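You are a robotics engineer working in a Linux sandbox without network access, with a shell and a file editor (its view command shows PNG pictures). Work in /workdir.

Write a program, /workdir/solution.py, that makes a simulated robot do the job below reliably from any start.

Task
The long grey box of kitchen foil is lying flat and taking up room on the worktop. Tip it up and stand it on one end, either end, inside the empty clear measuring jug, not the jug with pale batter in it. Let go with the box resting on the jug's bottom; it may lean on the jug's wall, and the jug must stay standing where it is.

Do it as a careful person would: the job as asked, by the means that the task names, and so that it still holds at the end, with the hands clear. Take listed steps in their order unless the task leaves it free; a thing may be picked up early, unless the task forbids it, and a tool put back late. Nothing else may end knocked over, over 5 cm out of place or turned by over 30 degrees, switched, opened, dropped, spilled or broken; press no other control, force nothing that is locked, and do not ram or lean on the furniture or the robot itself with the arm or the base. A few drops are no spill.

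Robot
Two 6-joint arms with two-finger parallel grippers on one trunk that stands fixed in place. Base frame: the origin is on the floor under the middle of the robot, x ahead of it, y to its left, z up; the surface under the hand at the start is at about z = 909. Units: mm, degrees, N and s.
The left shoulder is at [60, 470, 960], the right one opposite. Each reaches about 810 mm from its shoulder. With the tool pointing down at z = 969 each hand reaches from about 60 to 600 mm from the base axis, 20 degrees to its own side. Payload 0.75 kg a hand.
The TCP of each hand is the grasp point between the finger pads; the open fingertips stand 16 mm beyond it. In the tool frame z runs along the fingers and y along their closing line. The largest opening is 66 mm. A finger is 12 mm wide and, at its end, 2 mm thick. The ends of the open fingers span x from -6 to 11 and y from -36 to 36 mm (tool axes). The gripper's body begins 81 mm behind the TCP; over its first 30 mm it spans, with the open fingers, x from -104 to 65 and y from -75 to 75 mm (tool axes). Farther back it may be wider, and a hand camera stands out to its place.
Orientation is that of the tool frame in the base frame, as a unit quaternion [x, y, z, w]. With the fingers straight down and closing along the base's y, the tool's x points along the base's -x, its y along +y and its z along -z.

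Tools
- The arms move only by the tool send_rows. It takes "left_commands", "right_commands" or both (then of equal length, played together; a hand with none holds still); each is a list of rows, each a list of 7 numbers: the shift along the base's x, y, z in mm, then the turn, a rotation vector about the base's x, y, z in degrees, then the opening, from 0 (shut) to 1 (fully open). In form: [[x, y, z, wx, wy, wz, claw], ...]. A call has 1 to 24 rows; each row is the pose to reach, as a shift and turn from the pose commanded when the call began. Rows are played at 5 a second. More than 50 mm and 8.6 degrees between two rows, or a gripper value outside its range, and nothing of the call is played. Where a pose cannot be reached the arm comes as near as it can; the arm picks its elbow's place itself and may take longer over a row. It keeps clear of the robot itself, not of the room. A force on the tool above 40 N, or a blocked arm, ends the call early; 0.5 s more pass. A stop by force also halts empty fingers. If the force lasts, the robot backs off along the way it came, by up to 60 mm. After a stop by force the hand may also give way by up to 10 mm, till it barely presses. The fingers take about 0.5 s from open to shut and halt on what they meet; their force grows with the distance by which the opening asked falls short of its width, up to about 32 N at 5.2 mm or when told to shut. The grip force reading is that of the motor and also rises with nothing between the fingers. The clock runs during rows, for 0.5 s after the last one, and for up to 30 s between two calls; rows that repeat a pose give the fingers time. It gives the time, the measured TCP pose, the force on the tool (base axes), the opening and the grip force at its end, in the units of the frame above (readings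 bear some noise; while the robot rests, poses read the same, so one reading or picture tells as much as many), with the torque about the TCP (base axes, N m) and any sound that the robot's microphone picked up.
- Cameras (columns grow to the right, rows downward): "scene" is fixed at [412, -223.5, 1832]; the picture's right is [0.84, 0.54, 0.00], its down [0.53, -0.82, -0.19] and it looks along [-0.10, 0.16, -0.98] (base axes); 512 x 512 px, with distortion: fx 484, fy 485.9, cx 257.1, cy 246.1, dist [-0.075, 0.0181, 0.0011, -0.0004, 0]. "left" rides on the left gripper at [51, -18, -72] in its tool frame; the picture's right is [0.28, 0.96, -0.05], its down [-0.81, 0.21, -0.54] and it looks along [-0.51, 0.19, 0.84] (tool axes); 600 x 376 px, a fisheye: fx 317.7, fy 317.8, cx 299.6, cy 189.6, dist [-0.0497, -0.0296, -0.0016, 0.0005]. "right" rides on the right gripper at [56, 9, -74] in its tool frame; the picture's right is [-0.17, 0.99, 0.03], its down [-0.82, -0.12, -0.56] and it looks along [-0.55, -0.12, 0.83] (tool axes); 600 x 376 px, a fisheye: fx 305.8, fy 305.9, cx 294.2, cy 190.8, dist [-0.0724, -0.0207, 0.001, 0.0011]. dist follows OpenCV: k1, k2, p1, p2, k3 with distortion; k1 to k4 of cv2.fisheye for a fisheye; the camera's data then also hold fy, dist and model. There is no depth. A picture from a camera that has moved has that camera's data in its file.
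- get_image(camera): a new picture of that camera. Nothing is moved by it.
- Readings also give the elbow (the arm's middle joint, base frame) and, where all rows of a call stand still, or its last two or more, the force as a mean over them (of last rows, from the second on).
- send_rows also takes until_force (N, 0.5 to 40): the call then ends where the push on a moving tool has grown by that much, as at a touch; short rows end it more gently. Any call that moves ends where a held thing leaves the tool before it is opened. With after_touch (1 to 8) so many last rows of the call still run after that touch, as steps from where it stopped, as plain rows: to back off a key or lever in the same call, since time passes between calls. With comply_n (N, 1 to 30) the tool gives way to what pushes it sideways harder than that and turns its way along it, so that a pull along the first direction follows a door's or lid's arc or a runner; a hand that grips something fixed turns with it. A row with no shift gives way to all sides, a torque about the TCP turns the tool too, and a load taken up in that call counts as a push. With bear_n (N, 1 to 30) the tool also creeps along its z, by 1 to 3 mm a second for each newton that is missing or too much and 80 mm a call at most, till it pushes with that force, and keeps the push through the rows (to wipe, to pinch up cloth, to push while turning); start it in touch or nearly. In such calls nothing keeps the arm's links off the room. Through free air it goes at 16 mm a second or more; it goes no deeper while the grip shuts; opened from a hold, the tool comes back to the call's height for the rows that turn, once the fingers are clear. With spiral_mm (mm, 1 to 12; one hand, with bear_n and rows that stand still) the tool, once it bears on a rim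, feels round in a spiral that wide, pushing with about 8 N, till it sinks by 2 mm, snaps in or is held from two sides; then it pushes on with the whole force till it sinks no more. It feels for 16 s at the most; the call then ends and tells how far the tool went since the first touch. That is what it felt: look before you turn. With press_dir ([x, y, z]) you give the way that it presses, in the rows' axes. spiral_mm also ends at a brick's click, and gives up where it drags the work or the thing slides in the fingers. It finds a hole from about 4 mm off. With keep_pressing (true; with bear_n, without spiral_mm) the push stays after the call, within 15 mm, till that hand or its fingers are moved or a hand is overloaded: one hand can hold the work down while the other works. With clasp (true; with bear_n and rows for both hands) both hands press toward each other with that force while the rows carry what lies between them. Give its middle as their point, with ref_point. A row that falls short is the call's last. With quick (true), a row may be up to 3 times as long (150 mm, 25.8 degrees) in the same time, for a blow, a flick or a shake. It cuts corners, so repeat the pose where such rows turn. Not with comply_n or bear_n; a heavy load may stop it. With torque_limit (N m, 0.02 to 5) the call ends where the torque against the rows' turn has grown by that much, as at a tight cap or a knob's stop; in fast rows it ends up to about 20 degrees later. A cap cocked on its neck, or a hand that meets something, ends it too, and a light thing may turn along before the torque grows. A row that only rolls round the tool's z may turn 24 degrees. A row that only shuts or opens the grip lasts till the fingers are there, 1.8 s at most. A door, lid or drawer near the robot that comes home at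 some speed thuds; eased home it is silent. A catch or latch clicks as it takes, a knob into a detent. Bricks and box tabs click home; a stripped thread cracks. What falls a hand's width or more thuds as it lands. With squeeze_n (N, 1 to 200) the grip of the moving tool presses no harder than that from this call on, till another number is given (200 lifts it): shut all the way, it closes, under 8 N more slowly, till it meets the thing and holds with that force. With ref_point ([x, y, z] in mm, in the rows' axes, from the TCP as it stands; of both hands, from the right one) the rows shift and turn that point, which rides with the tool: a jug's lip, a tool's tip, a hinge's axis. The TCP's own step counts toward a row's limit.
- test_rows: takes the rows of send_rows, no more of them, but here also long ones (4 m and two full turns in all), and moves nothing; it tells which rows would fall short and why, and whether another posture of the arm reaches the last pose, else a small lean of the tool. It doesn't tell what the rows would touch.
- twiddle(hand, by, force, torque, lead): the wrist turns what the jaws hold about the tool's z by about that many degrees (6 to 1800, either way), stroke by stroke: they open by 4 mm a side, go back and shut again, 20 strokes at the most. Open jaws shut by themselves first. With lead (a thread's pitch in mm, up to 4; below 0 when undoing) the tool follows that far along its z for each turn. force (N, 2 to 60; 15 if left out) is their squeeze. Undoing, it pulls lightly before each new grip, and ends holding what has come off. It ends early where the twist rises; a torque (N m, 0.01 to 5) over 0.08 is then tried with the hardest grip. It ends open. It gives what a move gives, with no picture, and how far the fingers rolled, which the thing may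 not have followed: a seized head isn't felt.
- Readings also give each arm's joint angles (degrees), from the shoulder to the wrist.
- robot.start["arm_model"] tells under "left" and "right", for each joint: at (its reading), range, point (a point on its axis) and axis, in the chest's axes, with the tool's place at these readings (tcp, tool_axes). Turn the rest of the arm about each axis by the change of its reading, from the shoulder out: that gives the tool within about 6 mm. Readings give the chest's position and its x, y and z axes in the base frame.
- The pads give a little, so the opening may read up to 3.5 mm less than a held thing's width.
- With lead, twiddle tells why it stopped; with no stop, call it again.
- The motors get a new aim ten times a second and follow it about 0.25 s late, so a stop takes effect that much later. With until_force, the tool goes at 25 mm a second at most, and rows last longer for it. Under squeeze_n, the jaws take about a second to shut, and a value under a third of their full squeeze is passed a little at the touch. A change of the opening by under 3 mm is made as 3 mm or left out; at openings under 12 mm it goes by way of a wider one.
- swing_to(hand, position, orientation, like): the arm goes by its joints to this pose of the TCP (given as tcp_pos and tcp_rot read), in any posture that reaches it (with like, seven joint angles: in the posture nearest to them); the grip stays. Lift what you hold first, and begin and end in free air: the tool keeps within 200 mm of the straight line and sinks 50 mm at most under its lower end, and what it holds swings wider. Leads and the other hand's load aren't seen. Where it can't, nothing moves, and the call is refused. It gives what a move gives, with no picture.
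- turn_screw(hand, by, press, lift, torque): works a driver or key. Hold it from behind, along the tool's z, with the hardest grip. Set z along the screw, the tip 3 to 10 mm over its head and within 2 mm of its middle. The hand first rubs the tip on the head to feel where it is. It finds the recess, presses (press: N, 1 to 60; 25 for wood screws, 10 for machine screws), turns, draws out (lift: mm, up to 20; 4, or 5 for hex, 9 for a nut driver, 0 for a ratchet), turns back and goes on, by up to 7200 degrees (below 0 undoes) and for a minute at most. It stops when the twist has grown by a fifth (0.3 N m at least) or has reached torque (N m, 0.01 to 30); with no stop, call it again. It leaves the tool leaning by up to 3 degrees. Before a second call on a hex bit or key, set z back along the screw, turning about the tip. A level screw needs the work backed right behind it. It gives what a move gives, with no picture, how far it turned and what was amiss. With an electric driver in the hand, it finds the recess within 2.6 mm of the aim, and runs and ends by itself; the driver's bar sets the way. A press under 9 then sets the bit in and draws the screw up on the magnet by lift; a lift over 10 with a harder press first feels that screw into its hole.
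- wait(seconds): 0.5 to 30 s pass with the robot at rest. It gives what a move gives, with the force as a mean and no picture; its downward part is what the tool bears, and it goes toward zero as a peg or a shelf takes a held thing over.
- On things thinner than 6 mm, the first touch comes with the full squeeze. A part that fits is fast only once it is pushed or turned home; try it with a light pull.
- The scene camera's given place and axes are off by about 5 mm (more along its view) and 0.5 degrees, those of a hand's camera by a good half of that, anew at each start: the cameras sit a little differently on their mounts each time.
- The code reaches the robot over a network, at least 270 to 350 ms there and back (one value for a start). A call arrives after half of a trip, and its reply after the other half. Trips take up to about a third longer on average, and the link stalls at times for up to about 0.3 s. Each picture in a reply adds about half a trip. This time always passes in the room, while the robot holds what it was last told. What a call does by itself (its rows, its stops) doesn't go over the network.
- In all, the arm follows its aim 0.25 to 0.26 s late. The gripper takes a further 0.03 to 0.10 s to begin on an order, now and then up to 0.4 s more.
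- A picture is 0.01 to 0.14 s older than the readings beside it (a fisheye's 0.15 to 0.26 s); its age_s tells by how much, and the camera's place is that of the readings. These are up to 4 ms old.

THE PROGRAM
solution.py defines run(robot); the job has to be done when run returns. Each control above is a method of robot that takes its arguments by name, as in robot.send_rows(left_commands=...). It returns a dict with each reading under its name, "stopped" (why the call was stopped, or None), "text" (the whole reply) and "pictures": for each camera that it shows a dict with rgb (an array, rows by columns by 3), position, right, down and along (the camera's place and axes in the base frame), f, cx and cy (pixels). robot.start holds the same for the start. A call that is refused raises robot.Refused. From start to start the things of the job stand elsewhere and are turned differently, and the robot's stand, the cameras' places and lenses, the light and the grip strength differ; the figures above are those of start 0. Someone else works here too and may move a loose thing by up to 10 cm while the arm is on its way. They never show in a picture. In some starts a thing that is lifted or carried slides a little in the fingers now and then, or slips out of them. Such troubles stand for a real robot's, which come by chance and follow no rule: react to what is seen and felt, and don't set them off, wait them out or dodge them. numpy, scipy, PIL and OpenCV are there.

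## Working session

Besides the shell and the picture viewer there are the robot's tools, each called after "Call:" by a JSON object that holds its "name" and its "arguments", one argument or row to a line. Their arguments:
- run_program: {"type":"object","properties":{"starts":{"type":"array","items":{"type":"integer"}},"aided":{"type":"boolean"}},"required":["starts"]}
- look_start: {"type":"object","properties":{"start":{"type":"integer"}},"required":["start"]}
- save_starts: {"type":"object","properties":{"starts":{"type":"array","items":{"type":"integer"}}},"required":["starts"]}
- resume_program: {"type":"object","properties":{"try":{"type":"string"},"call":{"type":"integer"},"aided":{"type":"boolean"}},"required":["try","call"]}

Start 0 reads:
time: 0.0
left_tcp_pos: [286.6, 48.1, 1103.3]
left_tcp_rot: [0.0, 1.0, 0.007, -0.004]
left_ft_force: [-0.7, 0.9, -0.7]
left_moment: [-0.04, -0.03, -0.04]
left_grip_width: 65.9
left_finger_force: 0.0
left_joint angles: [61.8, 31.1, 0.0, 36.0, 0.0, 113.9, 61.7]
left_elbow: [157.0, 289.0, 1186.0]
right_tcp_pos: [284.9, -210.9, 1132.5]
right_tcp_rot: [0.0, 1.0, -0.003, -0.004]
right_ft_force: [0.8, -0.3, -0.2]
right_moment: [-0.01, 0.03, -0.02]
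right_grip_width: 65.9
right_finger_force: 0.2
right_joint angles: [49.0, -1.2, 0.0, 77.5, 0.1, 104.2, 49.0]
right_elbow: [95.0, -430.0, 1261.1]
chest position: [-0.3, -0.2, 960.1]
chest axes: [[1.0, 0.0, 0.0], [0.0, 1.0, 0.0], [0.0, 0.0, 1.0]]
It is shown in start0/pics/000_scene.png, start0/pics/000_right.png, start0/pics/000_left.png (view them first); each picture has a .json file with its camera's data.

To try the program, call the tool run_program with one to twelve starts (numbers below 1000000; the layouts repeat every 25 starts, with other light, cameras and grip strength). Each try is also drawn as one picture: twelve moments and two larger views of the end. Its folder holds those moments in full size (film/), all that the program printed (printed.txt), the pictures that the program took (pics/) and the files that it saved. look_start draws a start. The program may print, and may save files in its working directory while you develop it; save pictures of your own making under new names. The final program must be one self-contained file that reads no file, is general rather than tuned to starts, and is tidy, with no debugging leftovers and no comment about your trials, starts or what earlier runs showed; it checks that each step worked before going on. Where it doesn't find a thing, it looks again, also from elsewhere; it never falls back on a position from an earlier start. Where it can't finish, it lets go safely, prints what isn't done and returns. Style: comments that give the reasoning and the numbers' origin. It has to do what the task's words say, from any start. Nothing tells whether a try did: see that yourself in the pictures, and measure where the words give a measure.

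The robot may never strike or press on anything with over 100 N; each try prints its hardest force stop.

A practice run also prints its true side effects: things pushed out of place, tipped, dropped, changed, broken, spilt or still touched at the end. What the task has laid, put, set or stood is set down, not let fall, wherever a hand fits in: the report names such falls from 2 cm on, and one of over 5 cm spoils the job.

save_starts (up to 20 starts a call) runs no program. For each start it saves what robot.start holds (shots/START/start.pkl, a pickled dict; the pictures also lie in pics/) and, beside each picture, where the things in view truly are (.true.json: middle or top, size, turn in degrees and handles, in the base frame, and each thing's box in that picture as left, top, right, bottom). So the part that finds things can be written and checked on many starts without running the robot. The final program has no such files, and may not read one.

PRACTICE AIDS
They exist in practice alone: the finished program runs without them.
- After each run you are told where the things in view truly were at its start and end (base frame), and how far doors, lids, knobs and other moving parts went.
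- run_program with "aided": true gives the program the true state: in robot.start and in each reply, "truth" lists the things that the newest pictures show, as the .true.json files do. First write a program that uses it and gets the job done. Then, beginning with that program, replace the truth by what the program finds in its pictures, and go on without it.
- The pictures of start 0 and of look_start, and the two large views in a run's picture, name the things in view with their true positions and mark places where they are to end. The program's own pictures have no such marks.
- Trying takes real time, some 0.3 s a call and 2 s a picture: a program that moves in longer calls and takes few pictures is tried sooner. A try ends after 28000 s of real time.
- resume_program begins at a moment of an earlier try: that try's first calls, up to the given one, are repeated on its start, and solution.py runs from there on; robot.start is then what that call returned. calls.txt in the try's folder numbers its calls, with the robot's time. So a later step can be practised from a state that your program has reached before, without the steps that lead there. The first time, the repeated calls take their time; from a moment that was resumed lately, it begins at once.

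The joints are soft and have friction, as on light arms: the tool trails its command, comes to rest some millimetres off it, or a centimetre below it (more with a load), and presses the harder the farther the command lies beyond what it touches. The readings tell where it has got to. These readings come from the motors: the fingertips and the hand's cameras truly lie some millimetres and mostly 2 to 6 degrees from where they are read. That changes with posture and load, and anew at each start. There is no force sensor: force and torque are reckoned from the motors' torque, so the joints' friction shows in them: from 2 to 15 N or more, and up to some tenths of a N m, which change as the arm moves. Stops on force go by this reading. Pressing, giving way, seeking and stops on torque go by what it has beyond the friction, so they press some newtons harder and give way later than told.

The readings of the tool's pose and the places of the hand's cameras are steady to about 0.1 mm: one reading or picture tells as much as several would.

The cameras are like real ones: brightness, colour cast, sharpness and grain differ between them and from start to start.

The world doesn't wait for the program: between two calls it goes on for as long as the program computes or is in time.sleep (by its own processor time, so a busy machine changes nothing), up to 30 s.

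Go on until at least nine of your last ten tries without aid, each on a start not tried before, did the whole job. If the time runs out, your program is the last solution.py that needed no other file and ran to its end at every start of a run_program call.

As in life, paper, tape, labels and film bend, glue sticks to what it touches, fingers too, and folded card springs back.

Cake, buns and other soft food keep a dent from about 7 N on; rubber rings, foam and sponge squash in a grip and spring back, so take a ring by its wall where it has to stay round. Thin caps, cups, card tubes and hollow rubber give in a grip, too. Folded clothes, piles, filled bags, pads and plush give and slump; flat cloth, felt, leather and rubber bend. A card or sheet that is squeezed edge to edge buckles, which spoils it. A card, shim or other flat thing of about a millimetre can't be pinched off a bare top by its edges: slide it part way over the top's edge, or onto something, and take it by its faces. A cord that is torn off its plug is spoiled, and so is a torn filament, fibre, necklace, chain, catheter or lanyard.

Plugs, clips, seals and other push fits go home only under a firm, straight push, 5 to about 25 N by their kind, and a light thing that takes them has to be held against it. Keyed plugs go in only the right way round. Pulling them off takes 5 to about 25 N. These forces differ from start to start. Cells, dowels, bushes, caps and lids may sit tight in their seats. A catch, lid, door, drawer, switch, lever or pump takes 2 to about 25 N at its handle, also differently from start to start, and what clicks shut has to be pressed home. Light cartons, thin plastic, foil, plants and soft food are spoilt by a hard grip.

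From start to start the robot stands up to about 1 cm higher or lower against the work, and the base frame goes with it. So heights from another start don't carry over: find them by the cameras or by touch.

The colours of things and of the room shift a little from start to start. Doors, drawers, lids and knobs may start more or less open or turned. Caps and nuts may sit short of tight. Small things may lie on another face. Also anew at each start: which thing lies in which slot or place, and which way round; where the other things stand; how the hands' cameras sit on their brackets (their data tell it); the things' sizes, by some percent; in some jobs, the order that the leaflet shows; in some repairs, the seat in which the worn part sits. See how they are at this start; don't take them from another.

```bash
cd /workdir; ls -laR . | head -50; cat start0/pics/*.json; nproc; python3 -c "import sys,cv2,scipy,numpy;print(sys.version,cv2.__version__,scipy.__version__,numpy.__version__)"
```

```text
.:
total 16
drwxr-xr-x  4 agent agent 4096 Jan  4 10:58 .
drwxr-xr-x 22 root  root  4096 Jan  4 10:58 ..
drwxr-xr-x  2 agent agent 4096 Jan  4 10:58 pics
drwxr-xr-x  3 agent agent 4096 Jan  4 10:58 start0

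./pics:
total 8
drwxr-xr-x 2 agent agent 4096 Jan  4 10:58 .
drwxr-xr-x 4 agent agent 4096 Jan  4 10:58 ..

./start0:
total 12
drwxr-xr-x 3 agent agent 4096 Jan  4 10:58 .
drwxr-xr-x 4 agent agent 4096 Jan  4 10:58 ..
drwxr-xr-x 2 agent agent 4096 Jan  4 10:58 pics

./start0/pics:
total 940
drwxr-xr-x 2 agent agent   4096 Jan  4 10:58 .
drwxr-xr-x 3 agent agent   4096 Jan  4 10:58 ..
-rw-r--r-- 1 agent agent    272 Jan  1  1970 000_left.json
-rw-r--r-- 1 agent agent 282378 Jan  1  1970 000_left.png
-rw-r--r-- 1 agent agent    275 Jan  1  1970 000_right.json
-rw-r--r-- 1 agent agent 279135 Jan  1  1970 000_right.png
-rw-r--r-- 1 agent agent    274 Jan  1  1970 000_scene.json
-rw-r--r-- 1 agent agent 375378 Jan  1  1970 000_scene.png
{"position": [235.7, 28.8, 1174.5], "right": [-0.2822, 0.9573, 0.0634], "down": [0.8151, 0.2044, 0.5422], "along": [0.506, 0.2048, -0.8379], "f": 317.7, "cx": 299.6, "cy": 189.6, "fy": 317.8, "dist": [-0.0497, -0.0296, -0.0016, 0.0005], "model": "fisheye", "age_s": 0.188}{"position": [229.3, -202.3, 1208.0], "right": [0.1663, 0.9854, -0.0368], "down": [0.8226, -0.1181, 0.5562], "along": [0.5437, -0.1228, -0.8303], "f": 305.8, "cx": 294.2, "cy": 190.8, "fy": 305.9, "dist": [-0.0724, -0.0207, 0.001, 0.0011], "model": "fisheye", "age_s": 0.221}{"position": [412.0, -223.5, 1832.0], "right": [0.8393, 0.5437, 0.0], "down": [0.5335, -0.8235, -0.1927], "along": [-0.1048, 0.1617, -0.9813], "f": 484.0, "cx": 257.1, "cy": 246.1, "fy": 485.9, "dist": [-0.075, 0.0181, 0.0011, -0.0004, 0], "model": "radial", "age_s": 0.017}2
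3.13.15 (main, Aug  5 2026, 12:25:43) [GCC 15.3.0] 4.12.0 1.16.1 2.3.5
```

View /workdir/start0/pics/000_scene.png

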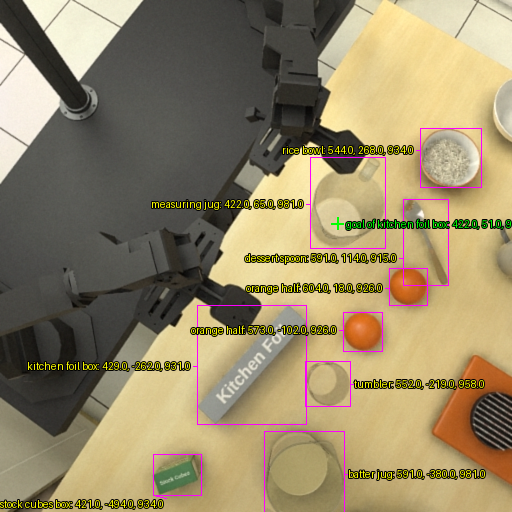

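View /workdir/start0/pics/000_right.png

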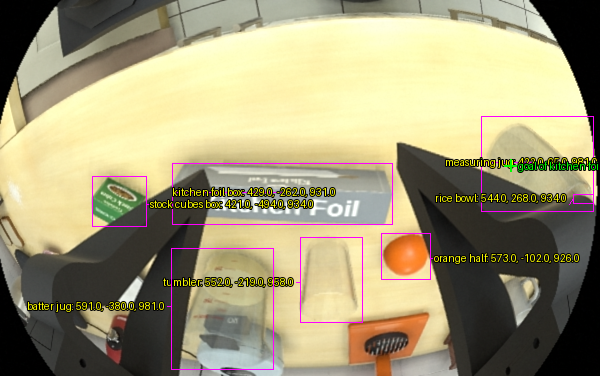

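View /workdir/start0/pics/000_left.png

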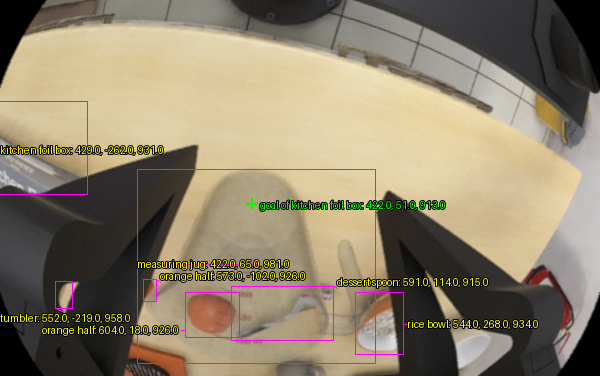

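Call:
{"name": "save_starts", "arguments": {
  "starts": [0,1,2,3,4,5,6,7,8,9,10,11,12,13,14,15,16,17,18,19]
}}

```text
shots/0: start.pkl, pics/000_scene.true.json, pics/000_right.true.json, pics/000_left.true.json
shots/1: start.pkl, pics/000_scene.true.json, pics/000_right.true.json, pics/000_left.true.json
shots/2: start.pkl, pics/000_scene.true.json, pics/000_right.true.json, pics/000_left.true.json
shots/3: start.pkl, pics/000_scene.true.json, pics/000_right.true.json, pics/000_left.true.json
shots/4: start.pkl, pics/000_scene.true.json, pics/000_right.true.json, pics/000_left.true.json
shots/5: start.pkl, pics/000_scene.true.json, pics/000_right.true.json, pics/000_left.true.json
shots/6: start.pkl, pics/000_scene.true.json, pics/000_right.true.json, pics/000_left.true.json
shots/7: start.pkl, pics/000_scene.true.json, pics/000_right.true.json, pics/000_left.true.json
shots/8: start.pkl, pics/000_scene.true.json, pics/000_right.true.json, pics/000_left.true.json
shots/9: start.pkl, pics/000_scene.true.json, pics/000_right.true.json, pics/000_left.true.json
shots/10: start.pkl, pics/000_scene.true.json, pics/000_right.true.json, pics/000_left.true.json
shots/11: start.pkl, pics/000_scene.true.json, pics/000_right.true.json, pics/000_left.true.json
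shots/12: start.pkl, pics/000_scene.true.json, pics/000_right.true.json, pics/000_left.true.json
shots/13: start.pkl, pics/000_scene.true.json, pics/000_right.true.json, pics/000_left.true.json
shots/14: start.pkl, pics/000_scene.true.json, pics/000_right.true.json, pics/000_left.true.json
shots/15: start.pkl, pics/000_scene.true.json, pics/000_right.true.json, pics/000_left.true.json
shots/16: start.pkl, pics/000_scene.true.json, pics/000_right.true.json, pics/000_left.true.json
shots/17: start.pkl, pics/000_scene.true.json, pics/000_right.true.json, pics/000_left.true.json
shots/18: start.pkl, pics/000_scene.true.json, pics/000_right.true.json, pics/000_left.true.json
shots/19: start.pkl, pics/000_scene.true.json, pics/000_right.true.json, pics/000_left.true.json
```

```bash
cd /workdir; cat shots/0/pics/000_scene.true.json; echo; python3 -c "
import pickle
d=pickle.load(open('shots/0/start.pkl','rb'))
for k,v in d.items():
    if k=='pictures':
        for c,p in v.items():
            print(c,{a:(b if a!='rgb' else b.shape) for a,b in p.items()})
    else: print(k,repr(v))
"; pip list 2>/dev/null; which gcc g++ cc; free -g
```

```text
{"time_s": 0.0, "things": [{"name": "kitchen foil box", "centre": [429.0, -262.0, 931.0], "size": [240.0, 45.0, 45.0], "yaw": 80.0, "tilt": 0, "foot_top_z": [909.0, 954.0], "box": [197, 305, 306, 424]}, {"name": "measuring jug", "top": [422.0, 51.0, 913.0], "size": [72.0, 72.0], "yaw": 90.0}, {"name": "measuring jug", "centre": [422.0, 65.0, 981.0], "size": [173.0, 120.0, 145.0], "yaw": 90.0, "tilt": 0, "foot_top_z": [909.0, 1054.0], "handles": [[422.0, 146.0, 989.0]], "box": [310, 157, 385, 248]}, {"name": "tumbler", "centre": [552.0, -219.0, 958.0], "size": [71.0, 67.0, 98.0], "yaw": 112.0, "tilt": 0, "foot_top_z": [909.0, 1007.0],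 "box": [305, 361, 350, 406]}, {"name": "dessert spoon", "centre": [591.0, 114.0, 915.0], "size": [37.0, 180.0, 13.0], "yaw": 54.0, "tilt": 0, "foot_top_z": [908.0, 922.0], "box": [403, 199, 448, 285]}, {"name": "orange half", "centre": [604.0, 18.0, 926.0], "size": [72.0, 72.0, 35.0], "yaw": 44.0, "tilt": 0, "foot_top_z": [909.0, 944.0], "box": [389, 268, 427, 305]}, {"name": "orange half", "centre": [573.0, -102.0, 926.0], "size": [72.0, 72.0, 35.0], "yaw": 137.0, "tilt": 0, "foot_top_z": [909.0, 944.0], "box": [343, 312, 382, 351]}, {"name": "stock cubes box", "centre": [421.0, -494.0, 934.0], "size": [70.0, 35.0, 50.0], "yaw": 53.0, "tilt": 0, "foot_top_z": [909.0, 959.0], "box": [153, 454, 201, 495]}, {"name": "batter jug", "centre": [591.0, -380.0, 981.0], "size": [173.0, 120.0, 145.0], "yaw": -90.0, "tilt": 0, "foot_top_z": [909.0, 1054.0], "handles": [[591.0, -460.0, 989.0]], "box": [264, 431, 344, 519]}, {"name": "rice bowl", "centre": [544.0, 268.0, 934.0], "size": [120.0, 114.0, 51.0], "yaw": 93.0, "tilt": 0, "foot_top_z": [909.0, 960.0], "box": [420, 128, 481, 187]}]}
stopped None
text 'time: 0.0\nleft_tcp_pos: [286.6, 48.1, 1103.3]\nleft_tcp_rot: [0.0, 1.0, 0.007, -0.004]\nleft_ft_force: [-0.7, 0.9, -0.7]\nleft_moment: [-0.04, -0.03, -0.04]\nleft_grip_width: 65.9\nleft_finger_force: 0.0\nleft_joint angles: [61.8, 31.1, 0.0, 36.0, 0.0, 113.9, 61.7]\nleft_elbow: [157.0, 289.0, 1186.0]\nright_tcp_pos: [284.9, -210.9, 1132.5]\nright_tcp_rot: [0.0, 1.0, -0.003, -0.004]\nright_ft_force: [0.8, -0.3, -0.2]\nright_moment: [-0.01, 0.03, -0.02]\nright_grip_width: 65.9\nright_finger_force: 0.2\nright_joint angles: [49.0, -1.2, 0.0, 77.5, 0.1, 104.2, 49.0]\nright_elbow: [95.0, -430.0, 1261.1]\nchest position: [-0.3, -0.2, 960.1]\nchest axes: [[1.0, 0.0, 0.0], [0.0, 1.0,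 0.0], [0.0, 0.0, 1.0]]'
time 0.0
left_tcp_pos [286.6, 48.1, 1103.3]
left_tcp_rot [0.0, 1.0, 0.007, -0.004]
left_ft_force [-0.7, 0.9, -0.7]
left_moment [-0.04, -0.03, -0.04]
left_grip_width 65.9
left_finger_force 0.0
left_joint angles [61.8, 31.1, 0.0, 36.0, 0.0, 113.9, 61.7]
left_elbow [157.0, 289.0, 1186.0]
right_tcp_pos [284.9, -210.9, 1132.5]
right_tcp_rot [0.0, 1.0, -0.003, -0.004]
right_ft_force [0.8, -0.3, -0.2]
right_moment [-0.01, 0.03, -0.02]
right_grip_width 65.9
right_finger_force 0.2
right_joint angles [49.0, -1.2, 0.0, 77.5, 0.1, 104.2, 49.0]
right_elbow [95.0, -430.0, 1261.1]
chest position [-0.3, -0.2, 960.1]
chest axes [[1.0, 0.0, 0.0], [0.0, 1.0, 0.0], [0.0, 0.0, 1.0]]
scene {'position': array([ 412. , -223.5, 1832. ]), 'right': array([0.8393, 0.5437, 0.    ]), 'down': array([ 0.5335, -0.8235, -0.1927]), 'along': array([-0.1048,  0.1617, -0.9813]), 'f': 484.0, 'cx': 257.1, 'cy': 246.1, 'fy': 485.9, 'dist': array([-0.075 ,  0.0181,  0.0011, -0.0004,  0.    ]), 'model': 'radial', 'age_s': 0.017, 'rgb': (512, 512, 3)}
right {'position': array([ 229.3, -202.3, 1208. ]), 'right': array([ 0.1663,  0.9854, -0.0368]), 'down': array([ 0.8226, -0.1181,  0.5562]), 'along': array([ 0.5437, -0.1228, -0.8303]), 'f': 305.8, 'cx': 294.2, 'cy': 190.8, 'fy': 305.9, 'dist': array([-0.0724, -0.0207,  0.001 ,  0.0011]), 'model': 'fisheye', 'age_s': 0.221, 'rgb': (376, 600, 3)}
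left {'position': array([ 235.7,   28.8, 1174.5]), 'right': array([-0.2822,  0.9573,  0.0634]), 'down': array([0.8151, 0.2044, 0.5422]), 'along': array([ 0.506 ,  0.2048, -0.8379]), 'f': 317.7, 'cx': 299.6, 'cy': 189.6, 'fy': 317.8, 'dist': array([-0.0497, -0.0296, -0.0016,  0.0005]), 'model': 'fisheye', 'age_s': 0.188, 'rgb': (376, 600, 3)}
arm_model {'left': {'at': [61.77, 31.09, 0.0, 35.99, -0.04, 113.87, 61.72], 'range': [[-175.0, 175.0], [-104.0, 70.0], [0.0, 0.0], [2.0, 178.0], [-175.0, 175.0], [-105.0, 126.0], [-175.0, 175.0]], 'point': [[60.0, 470.0, -48.1], [60.0, 470.0, 0.0], [60.0, 470.0, 0.0], [157.4, 288.6, 226.2], [244.5, 126.3, 304.1], [288.1, 45.1, 343.0], [287.3, 46.7, 238.3]], 'axis': [[0.0, 0.0, -1.0], [0.8811, 0.473, 0.0], [0.0, 0.0, 0.0], [0.8811, 0.473, 0.0], [-0.4356, 0.8115, -0.3896], [0.8809, 0.4732, 0.0007], [0.0072, -0.0148, 0.9999]], 'slides': [False, False, False, False, False, False, False], 'tcp': [286.7, 48.1, 143.3], 'tool_axes': [[-1.0, -0.0002, 0.0064], [-0.0001, 0.9999, 0.0148], [-0.0064, 0.0148, -0.9999]]}, 'right': {'at': [48.98, -1.19, 0.0, 77.49, 0.12, 104.2, 48.98], 'range': [[-175.0, 175.0], [-104.0, 70.0], [0.0, 0.0], [2.0, 178.0], [-175.0, 175.0], [-105.0, 126.0], [-175.0, 175.0]], 'point': [[60.0, -470.0, -48.0], [60.0, -470.0, 0.0], [60.0, -470.0, 0.0], [95.0, -429.8, 301.2], [222.5, -283.2, 348.5], [286.3, -209.9, 372.2], [285.5, -210.4, 267.5]], 'axis': [[0.0, 0.0, 1.0], [-0.7545, 0.6563, 0.0], [0.0, 0.0, 0.0], [-0.7545, 0.6563, 0.0], [0.6377, 0.733, 0.2367], [-0.7548, 0.656, 0.002], [-0.0073, -0.0053, -1.0]], 'slides': [False, False, False, False, False, False, False], 'tcp': [284.9, -210.9, 172.5], 'tool_axes': [[-1.0, 0.0003, 0.0065], [0.0003, 1.0, -0.0053], [-0.0065, -0.0053, -1.0]]}}
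               total        used        free      shared  buff/cache   available
Mem:               3           0           3           0           0           3
Swap:              0           0           0which: no gcc in (/usr/local/sbin:/usr/local/bin:/usr/sbin:/usr/bin:/sbin:/bin)
which: no g++ in (/usr/local/sbin:/usr/local/bin:/usr/sbin:/usr/bin:/sbin:/bin)
which: no cc in (/usr/local/sbin:/usr/local/bin:/usr/sbin:/usr/bin:/sbin:/bin)
```

```bash
cd /workdir; python3 -c "
from PIL import Image
for g in range(0,20,6):
    W=Image.new('RGB',(1536,1024))
    for i in range(6):
        if g+i<20: W.paste(Image.open(f'shots/{g+i}/pics/000_scene.png'),((i%3)*512,(i//3)*512))
    W.save(f'pics/m{g}.png')
"
```

```text
(no output)
```

View /workdir/pics/m0.png

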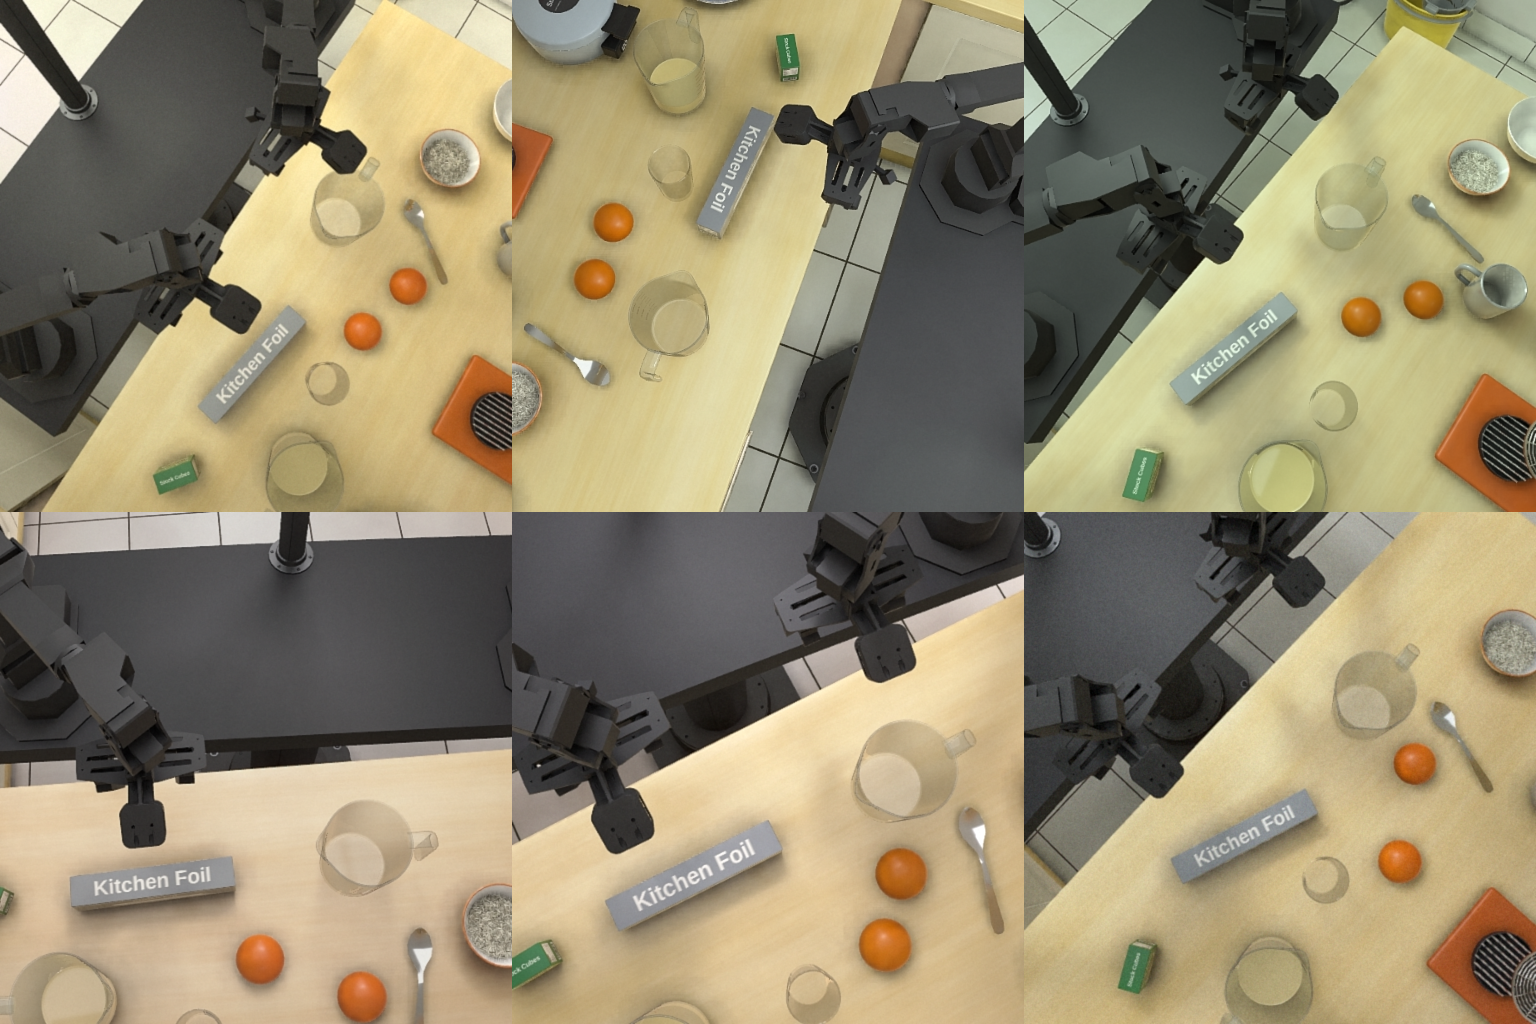

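View /workdir/pics/m6.png

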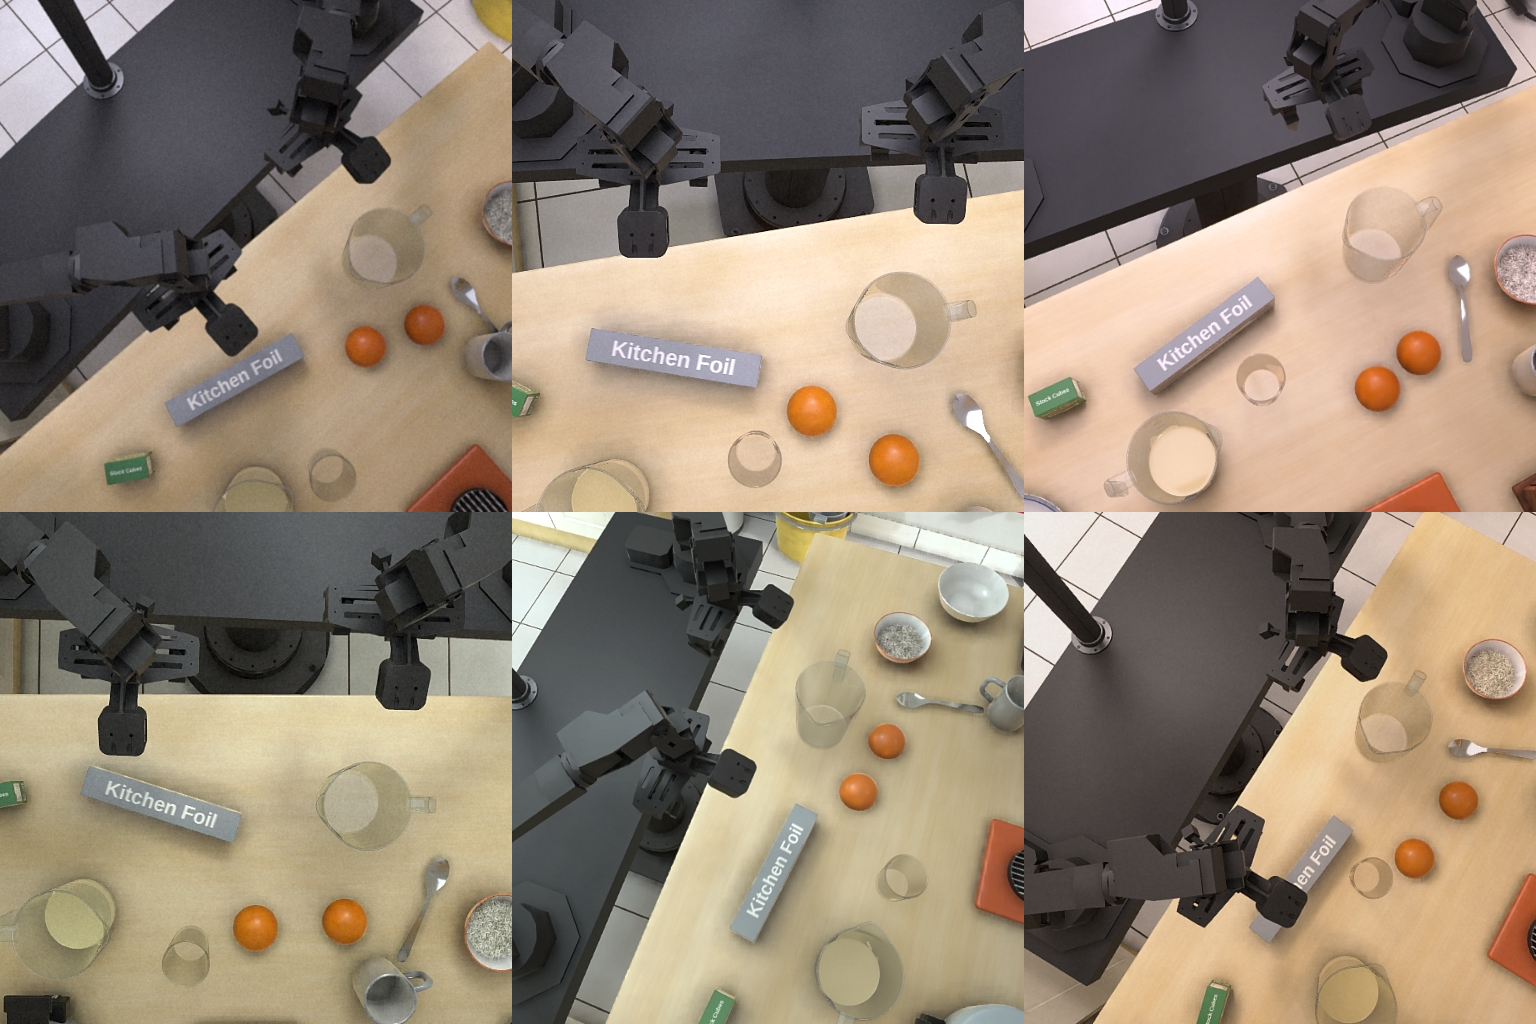

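View /workdir/pics/m12.png

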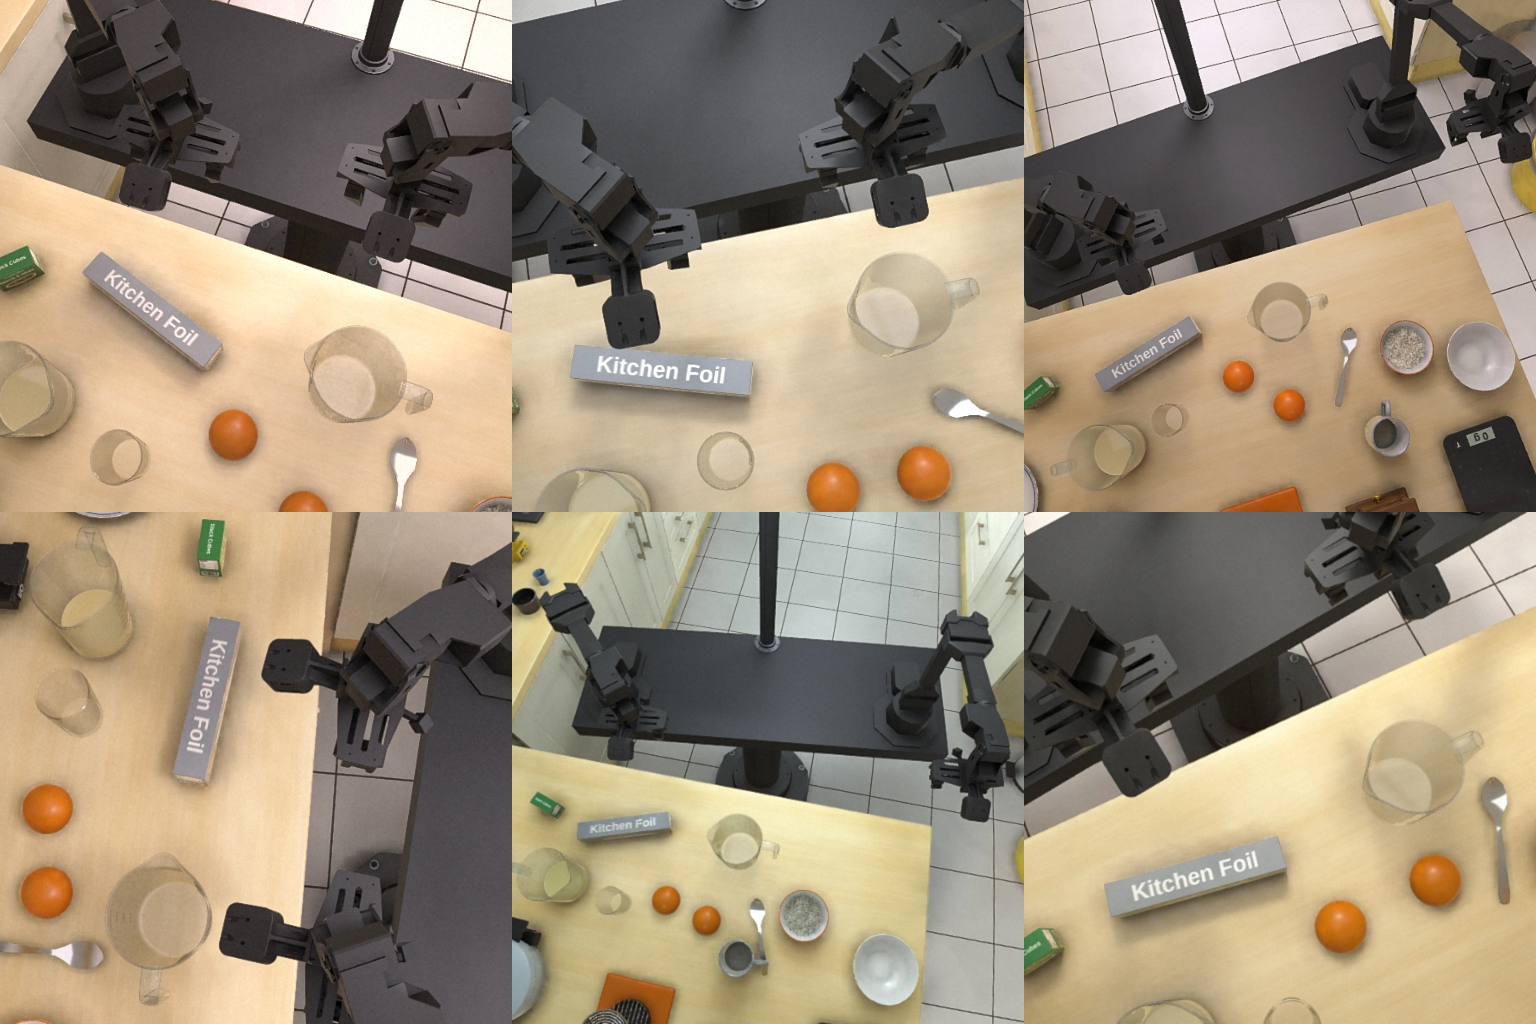

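```bash
cd /workdir; cat > tab.py <<'E'
import json,pickle,sys,os
for s in sorted(map(int,os.listdir('shots'))):
    d=pickle.load(open(f'shots/{s}/start.pkl','rb'))
    T={}
    for c in ('scene','left','right'):
        for t in json.load(open(f'shots/{s}/pics/000_{c}.true.json'))['things']:
            if 'centre' in t: T.setdefault(t['name'],t)
            else: T.setdefault('goal',t)
    b=T['kitchen foil box'];j=T['measuring jug'];g=T.get('goal');bj=T.get('batter jug')
    print(s,'box',b['centre'],b['size'],b['yaw'],'| jug',g['top'],g['size'][0],j['size'],j['yaw'],j['foot_top_z'],'| bat',bj and bj['centre'],'| cam',d['pictures']['scene']['position'], d['left_tcp_pos'],d['right_tcp_pos'])
E
python3 tab.py
```

```text
0 box [429.0, -262.0, 931.0] [240.0, 45.0, 45.0] 80.0 | jug [422.0, 51.0, 913.0] 72.0 [173.0, 120.0, 145.0] 90.0 [909.0, 1054.0] | bat [591.0, -380.0, 981.0] | cam [ 412.  -223.5 1832. ] [286.6, 48.1, 1103.3] [284.9, -210.9, 1132.5]
1 box [491.0, -300.0, 937.0] [240.0, 45.0, 45.0] 85.0 | jug [492.0, -9.0, 918.0] 72.0 [173.0, 120.0, 145.0] 89.0 [914.0, 1059.0] | bat [653.0, -443.0, 987.0] | cam [ 310.7   84.6 2009.5] [396.7, 470.3, 1107.5] [307.1, -284.8, 1110.8]
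2 box [426.0, -270.0, 936.0] [240.0, 45.0, 45.0] 71.0 | jug [474.0, 26.0, 918.0] 72.0 [173.0, 120.0, 145.0] 84.0 [914.0, 1059.0] | bat [594.0, -420.0, 986.0] | cam [ 540.1 -332.8 1783.6] [285.6, 50.7, 1108.5] [291.0, -202.0, 1110.6]
3 box [443.0, -265.0, 930.0] [240.0, 45.0, 45.0] 94.0 | jug [426.0, 36.0, 911.0] 72.0 [173.0, 120.0, 145.0] 91.0 [907.0, 1052.0] | bat [607.0, -389.0, 980.0] | cam [ 629.5 -145.2 1922.6] [396.4, 469.3, 1099.4] [338.2, -245.9, 1103.7]
4 box [460.0, -142.0, 936.0] [240.0, 45.0, 45.0] 95.0 | jug [444.0, 149.0, 918.0] 72.0 [173.0, 120.0, 145.0] 95.0 [914.0, 1059.0] | bat [654.0, -263.0, 986.0] | cam [ 507.1  -65.1 1806.4] [259.0, 131.9, 1109.7] [314.5, -163.4, 1109.5]
5 box [501.0, -170.0, 933.0] [240.0, 45.0, 45.0] 69.0 | jug [512.0, 115.0, 915.0] 72.0 [173.0, 120.0, 145.0] 89.0 [911.0, 1056.0] | bat [670.0, -319.0, 983.0] | cam [ 546.6 -140.7 1812.4] [272.7, 100.2, 1106.2] [309.7, -172.7, 1106.4]
6 box [429.0, -238.0, 934.0] [240.0, 45.0, 45.0] 73.0 | jug [459.0, 73.0, 915.0] 72.0 [173.0, 120.0, 145.0] 85.0 [911.0, 1056.0] | bat [589.0, -370.0, 984.0] | cam [ 443.9 -169.3 1826.6] [278.0, 83.1, 1106.6] [305.1, -180.1, 1107.6]
7 box [498.0, -228.0, 939.0] [240.0, 45.0, 45.0] 79.0 | jug [467.0, 69.0, 921.0] 72.0 [173.0, 120.0, 145.0] 97.0 [917.0, 1062.0] | bat [688.0, -337.0, 989.0] | cam [ 521.5 -102.7 1838.8] [276.1, 90.4, 1111.8] [285.6, -210.3, 1114.1]
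8 box [483.0, -174.0, 926.0] [240.0, 45.0, 45.0] 106.0 | jug [453.0, 131.0, 907.0] 72.0 [173.0, 120.0, 145.0] 94.0 [903.0, 1048.0] | bat None | cam [ 733.  -165.9 1924.5] [274.3, 95.3, 1098.3] [316.9, -730.8, 1088.4]
9 box [493.0, -155.0, 931.0] [240.0, 45.0, 45.0] 74.0 | jug [481.0, 133.0, 912.0] 72.0 [173.0, 120.0, 145.0] 92.0 [908.0, 1053.0] | bat [667.0, -290.0, 981.0] | cam [ 449.   -50.2 1824.4] [265.8, 117.6, 1126.1] [312.2, -167.6, 1103.9]
10 box [471.0, -214.0, 937.0] [240.0, 45.0, 45.0] 80.0 | jug [471.0, 89.0, 918.0] 72.0 [173.0, 120.0, 145.0] 88.0 [914.0, 1059.0] | bat [629.0, -346.0, 987.0] | cam [ 501.9 -353.3 1779. ] [275.1, 92.9, 1109.2] [309.7, -171.2, 1109.9]
11 box [435.0, -230.0, 932.0] [240.0, 45.0, 45.0] 81.0 | jug [445.0, 69.0, 913.0] 72.0 [173.0, 120.0, 145.0] 87.0 [909.0, 1054.0] | bat [591.0, -369.0, 982.0] | cam [ 415.8 -217.1 1815.3] [284.1, 59.7, 1104.5] [330.8, -257.1, 1105.3]
12 box [467.0, -183.0, 937.0] [240.0, 45.0, 45.0] 73.0 | jug [476.0, 125.0, 918.0] 72.0 [173.0, 120.0, 145.0] 90.0 [914.0, 1059.0] | bat [649.0, -304.0, 987.0] | cam [ 635.8   41.9 1781.6] [274.3, 94.9, 1109.9] [309.2, -173.3, 1110.2]
13 box [437.0, -262.0, 925.0] [240.0, 45.0, 45.0] 71.0 | jug [438.0, 52.0, 907.0] 72.0 [173.0, 120.0, 145.0] 89.0 [903.0, 1048.0] | bat [598.0, -382.0, 975.0] | cam [ 562.8 -155.4 1804.1] [287.4, 41.4, 1096.9] [337.4, -247.0, 1099.2]
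14 box [431.0, -319.0, 941.0] [240.0, 45.0, 45.0] 101.0 | jug [469.0, -14.0, 923.0] 72.0 [173.0, 120.0, 145.0] 85.0 [919.0, 1064.0] | bat [600.0, -458.0, 991.0] | cam [ 616.1  -69.1 1989.3] [300.4, 470.4, 1157.9] [271.4, -228.4, 1153.2]
15 box [509.0, -239.0, 933.0] [240.0, 45.0, 45.0] 91.0 | jug [488.0, 68.0, 914.0] 72.0 [173.0, 120.0, 145.0] 96.0 [910.0, 1055.0] | bat [704.0, -341.0, 983.0] | cam [ 359.2   70.1 1811.5] [283.1, 67.1, 1105.4] [300.7, -187.2, 1106.3]
16 box [512.0, -321.0, 928.0] [240.0, 45.0, 45.0] 102.0 | jug [543.0, -13.0, 910.0] 72.0 [173.0, 120.0, 145.0] 83.0 [906.0, 1051.0] | bat [662.0, -460.0, 978.0] | cam [ 752.7   59.  1965.1] [396.1, 470.2, 1098.3] [330.0, -258.1, 1102.4]
17 box [459.0, -311.0, 935.0] [240.0, 45.0, 45.0] 73.0 | jug [504.0, -8.0, 916.0] 72.0 [173.0, 120.0, 145.0] 83.0 [912.0, 1057.0] | bat [623.0, -455.0, 985.0] | cam [ 589.5 -249.  1800.2] [285.8, 51.7, 1106.7] [310.9, -280.4, 1174.9]
18 box [518.0, -224.0, 934.0] [240.0, 45.0, 45.0] 85.0 | jug [542.0, 87.0, 915.0] 72.0 [173.0, 120.0, 145.0] 86.0 [911.0, 1056.0] | bat None | cam [ 630.7 -275.1 1983.9] [279.3, 77.8, 1107.2] [293.8, -751.2, 1093.3]
19 box [524.0, -296.0, 926.0] [240.0, 45.0, 45.0] 87.0 | jug [535.0, 14.0, 907.0] 72.0 [173.0, 120.0, 145.0] 87.0 [903.0, 1048.0] | bat [680.0, -426.0, 976.0] | cam [ 613.5 -149.1 1962.4] [396.9, 469.2, 1130.3] [342.3, -318.8, 1134.6]
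```

```bash
cd /workdir; cat > solution.py <<'E'
import numpy as np, pickle
from scipy.spatial.transform import Rotation as Rot
def unit(v): v=np.asarray(v,float); return v/np.linalg.norm(v)
LOG=[]
class Arm:
    def __init__(s,robot,side):
        s.r=robot;s.side=side;s.take(robot.start);s.cp=s.p.copy();s.cR=s.R.copy();s.claw=1.0
    def take(s,rep):
        s.rep=rep;s.p=np.array(rep[s.side+'_tcp_pos']);s.R=Rot.from_quat(rep[s.side+'_tcp_rot']).as_matrix()
    def path(s,poses,mm=35,deg=7,hold=0,**kw):
        seq=[];p,R=s.cp,s.cR
        for q,Q in poses:
            w=Rot.from_matrix(Q@R.T).as_rotvec()
            n=max(1,int(np.ceil(max(np.linalg.norm(q-p)/mm,np.degrees(np.linalg.norm(w))/deg))))
            seq+=[(p+(q-p)*k/n,Rot.from_rotvec(w*k/n).as_matrix()@R) for k in range(1,n+1)]
            p,R=q,Q
        seq+=[seq[-1]]*hold
        while seq:
            part,seq=seq[:24],seq[24:]
            rows=[[*map(float,q-s.cp),*map(float,Rot.from_matrix(Q@s.cR.T).as_rotvec(degrees=True)),s.claw] for q,Q in part]
            rep=s.r.send_rows(**{s.side+'_commands':rows},**kw);s.take(rep)
            s.cp,s.cR=part[-1]
            print('cmd',s.cp.round(1),'err',(s.p-s.cp).round(1),Rot.from_matrix(s.R@s.cR.T).as_rotvec(degrees=True).round(1),'F',rep[s.side+'_ft_force'],rep[s.side+'_moment'],'w',rep[s.side+'_grip_width'],rep[s.side+'_finger_force'],'j',rep[s.side+'_joint angles'],rep['stopped'],list(rep.get('pictures',{})),rep['time'])
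            if rep['stopped']:
                print(rep['text']); s.cp=s.p.copy();break
        return rep
def look(robot,tag,cams=('scene','right')):
    for c in cams:
        rep=robot.get_image(camera=c);LOG.append((tag,c,rep))
    T={}
    for t in rep['truth']:
        if t['name'] in('kitchen foil box',):print(tag,t)
    return rep
def run(robot):
    T=robot.start['truth']; print(type(T),T)
    box=[t for t in T if t['name']=='kitchen foil box'][0]
    jug=[t for t in T if t['name']=='measuring jug' and 'top' in t][0]
    c=np.array(box['centre']);y=np.radians(box['yaw']);u=np.array([np.cos(y),np.sin(y),0])
    if u[1]<0:u=-u
    zt=box['foot_top_z'][0];Z=np.array([0,0,1.])
    A=Arm(robot,'right');L=Arm(robot,'left')
    rep=L.path([(np.array([250,430,1180.]),L.cR)],mm=45)
    print(rep['text'])
    R0=np.column_stack([u,np.cross(-Z,u),-Z])
    g=c+u*90+Z*3
    A.path([(g+Z*170,R0)],hold=1);rep=look(robot,'high');print(rep['text'])
    A.path([(g+Z*70,R0)],hold=1);look(robot,'hover')
    A.path([(g,R0)],mm=15,hold=1)
    A.path([(A.cp+g-A.p,R0)],hold=1);look(robot,'down')
    A.claw=0
    rep=A.path([(A.cp,R0)],hold=2,squeeze_n=15);print(rep['text']);look(robot,'shut')
    piv=c-u*120;piv[2]=zt
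    ax=np.cross(u,Z);g0=A.cp.copy()
    def tip(a):
        Q=Rot.from_rotvec(ax*np.radians(a)).as_matrix();return piv+Q@(g0-piv)+Z*a/90*25+u*max(0,a-30)*2,Q@R0
    A.path([tip(a) for a in range(5,46,5)]);look(robot,'45')
    A.path([tip(a) for a in range(50,91,5)],hold=1);look(robot,'90')
    J=np.array(jug['top']);S=np.array([60,-470,960.])
    az=np.arctan2(*(J-S)[1::-1])+np.radians(20)
    d=np.array([np.cos(az),np.sin(az),0]);R1=np.column_stack([Z,np.cross(d,Z),d])
    h=J+Z*(141+25+210)
    A.path([(h-d*130,R1)],hold=1);look(robot,'before')
    A.path([(h,R1)],hold=1)
    A.path([(A.cp+h-A.p,R1)],hold=1);look(robot,'over')
    A.path([(A.cp-Z*80,R1)],mm=15,hold=1);look(robot,'half')
    A.path([(A.cp-Z*60,R1)],mm=15,hold=1)
    for k in range(9):
        A.path([(A.cp-Z*5,R1)],hold=2)
    look(robot,'in')
    A.claw=1
    A.path([(A.cp,R1)],hold=2);look(robot,'open')
    A.path([(A.cp-d*100,R1)],hold=2);look(robot,'back')
    pickle.dump(LOG,open('log.pkl','wb'))
E
```

```text
(no output)
```

Call:
{"name": "run_program", "arguments": {
  "starts": [0],
  "aided": true
}}

```text
start 0: the program ran to its end; ended at 61 s after 48 calls; force stops 0; side effects: none; picture: runs/002_start0/film.png
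truly, at the start (base frame, mm): kitchen foil box middle [429.0, -262.0, 931.0], turned 80.0 degrees; measuring jug top [422.0, 51.0, 913.0], turned 90.0 degrees; measuring jug middle [422.0, 65.0, 981.0], turned 90.0 degrees; tumbler middle [552.0, -219.0, 958.0], turned 112.0 degrees; dessert spoon middle [591.0, 114.0, 915.0], turned 54.0 degrees; orange half middle [604.0, 18.0, 926.0], turned 44.0 degrees; orange half middle [573.0, -102.0, 926.0], turned 137.0 degrees; stock cubes box middle [421.0, -494.0, 934.0], turned 53.0 degrees; batter jug middle [591.0, -380.0, 981.0], turned -90.0 degrees; rice bowl middle [544.0, 268.0, 934.0], turned 93.0 degrees
truly, at the end (base frame, mm): kitchen foil box middle [422.0, 65.0, 1033.0], turned -10.0 degrees; measuring jug top [422.0, 51.0, 913.0], turned 90.0 degrees; measuring jug middle [422.0, 65.0, 981.0], turned 90.0 degrees; orange half middle [573.0, -102.0, 926.0], turned 137.0 degrees; orange half middle [604.0, 18.0, 926.0], turned 44.0 degrees; tumbler middle [552.0, -219.0, 958.0], turned 112.0 degrees; dessert spoon middle [591.0, 114.0, 915.0], turned 54.0 degrees; rice bowl middle [544.0, 268.0, 934.0], turned 93.0 degrees; batter jug middle [591.0, -380.0, 981.0], turned -90.0 degrees; mug middle [742.0, 186.0, 955.0], turned 154.0 degrees
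truly, parts that move: waffle iron switch slides from 0 (shut) to 2 (open) mm: -0 at the start, -0 to -0 on the way, -0 at the end; preparation unit top drawer slides from 0 (shut) to 420 (open) mm: 0 at the start, 0 to 0 on the way, 0 at the end
 -1. ] F [8.2, 8.4, 1.8] [-0.24, -0.03, -0.35] w 43.9 13.9 j [46.8, 20.9, 0.0, 81.4, 107.6, 28.9, 69.2] None [] 40.2
cmd [ 421.2   52.2 1155. ] err [  4.6   1.6 -11.8] [-2.2  1.  -1.1] F [5.7, 7.2, 3.1] [-0.26, -0.04, -0.4] w 43.9 14.6 j [46.8, 21.0, 0.0, 82.0, 109.0, 29.2, 67.6] None [] 41.7
cmd [ 421.2   52.2 1150. ] err [  3.6   0.9 -11.1] [-2.2  1.  -0.9] F [5.2, 7.2, 2.4] [-0.34, -0.03, -0.36] w 43.9 14.4 j [46.8, 20.9, 0.0, 82.9, 110.6, 29.5, 65.8] None [] 43.2
cmd [ 421.2   52.2 1145. ] err [ 3.5  0.2 -8.5] [-1.9  0.8 -1. ] F [4.9, 5.6, 2.8] [-0.29, -0.06, -0.37] w 43.9 14.7 j [46.8, 20.9, 0.0, 83.5, 112.1, 29.8, 64.1] None [] 44.7
cmd [ 421.2   52.2 1140. ] err [ 2.4 -0.2 -6.9] [-1.9  0.7 -1. ] F [4.1, 4.2, 3.8] [-0.3, -0.03, -0.38] w 43.9 14.4 j [46.8, 20.9, 0.0, 84.3, 113.6, 30.0, 62.4] None [] 46.1
cmd [ 421.2   52.2 1135. ] err [ 1.9 -0.3 -3.1] [-1.6  0.5 -0.9] F [0.8, 2.4, 4.8] [-0.29, 0.0, -0.37] w 43.9 14.2 j [46.8, 20.9, 0.0, 84.7, 114.8, 30.4, 60.9] None [] 47.6
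cmd [ 421.2   52.2 1130. ] err [ 1.9 -0.7 -0.4] [-1.4  0.2 -0.9] F [2.3, 2.9, 5.3] [-0.38, -0.01, -0.31] w 43.9 14.3 j [46.8, 21.1, 0.0, 85.1, 116.1, 30.8, 59.4] None [] 49.1
cmd [ 421.2   52.2 1125. ] err [ 1.4 -1.1  4.5] [-1.  -0.  -0.9] F [2.2, 4.1, 7.5] [-0.36, -0.08, -0.36] w 43.9 14.4 j [46.8, 21.1, 0.0, 85.5, 117.4, 31.3, 58.0] None [] 50.6
cmd [ 421.2   52.2 1120. ] err [ 1.  -1.3  9.6] [-0.3 -0.4 -0.9] F [6.2, 6.4, 9.9] [-0.36, -0.1, -0.36] w 43.9 14.2 j [46.8, 21.1, 0.0, 85.9, 119.0, 31.9, 56.3] None [] 52.2
cmd [ 421.2   52.2 1115. ] err [ 0.5 -1.8 14.5] [ 0.1 -0.5 -0.8] F [4.2, 6.6, 12.6] [-0.31, -0.07, -0.35] w 43.9 14.0 j [46.8, 21.1, 0.0, 86.3, 120.4, 32.4, 54.8] None [] 53.7
in {'name': 'kitchen foil box', 'centre': [416.0, 63.0, 1034.0], 'size': [240.0, 45.0, 45.0], 'yaw': -162.0, 'tilt': 92, 'foot_top_z': [913.0, 1156.0]}
cmd [ 421.2   52.2 1115. ] err [ 1.1 -1.6  1.6] [-0.9  0.4 -0.9] F [0.1, 0.1, 4.1] [0.3, 0.01, 0.28] w 65.9 0.2 j [46.8, 21.7, 0.0, 87.1, 120.4, 32.3, 54.8] None [] 56.5
open {'name': 'kitchen foil box', 'centre': [422.0, 65.0, 1033.0], 'size': [240.0, 45.0, 45.0], 'yaw': 165.0, 'tilt': 90, 'foot_top_z': [913.0, 1153.0]}
cmd [ 395.7  -44.5 1115. ] err [  3.5   4.2 -15.9] [-2.5  1.9 -0.9] F [11.7, 11.7, -2.2] [-0.2, 0.14, -0.39] w 65.9 0.0 j [39.8, 8.9, 0.0, 108.5, 120.7, 41.1, 51.0] None [] 59.4
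back {'name': 'kitchen foil box', 'centre': [422.0, 65.0, 1033.0], 'size': [240.0, 45.0, 45.0], 'yaw': -10.0, 'tilt': 90, 'foot_top_z': [913.0, 1153.0]}
```

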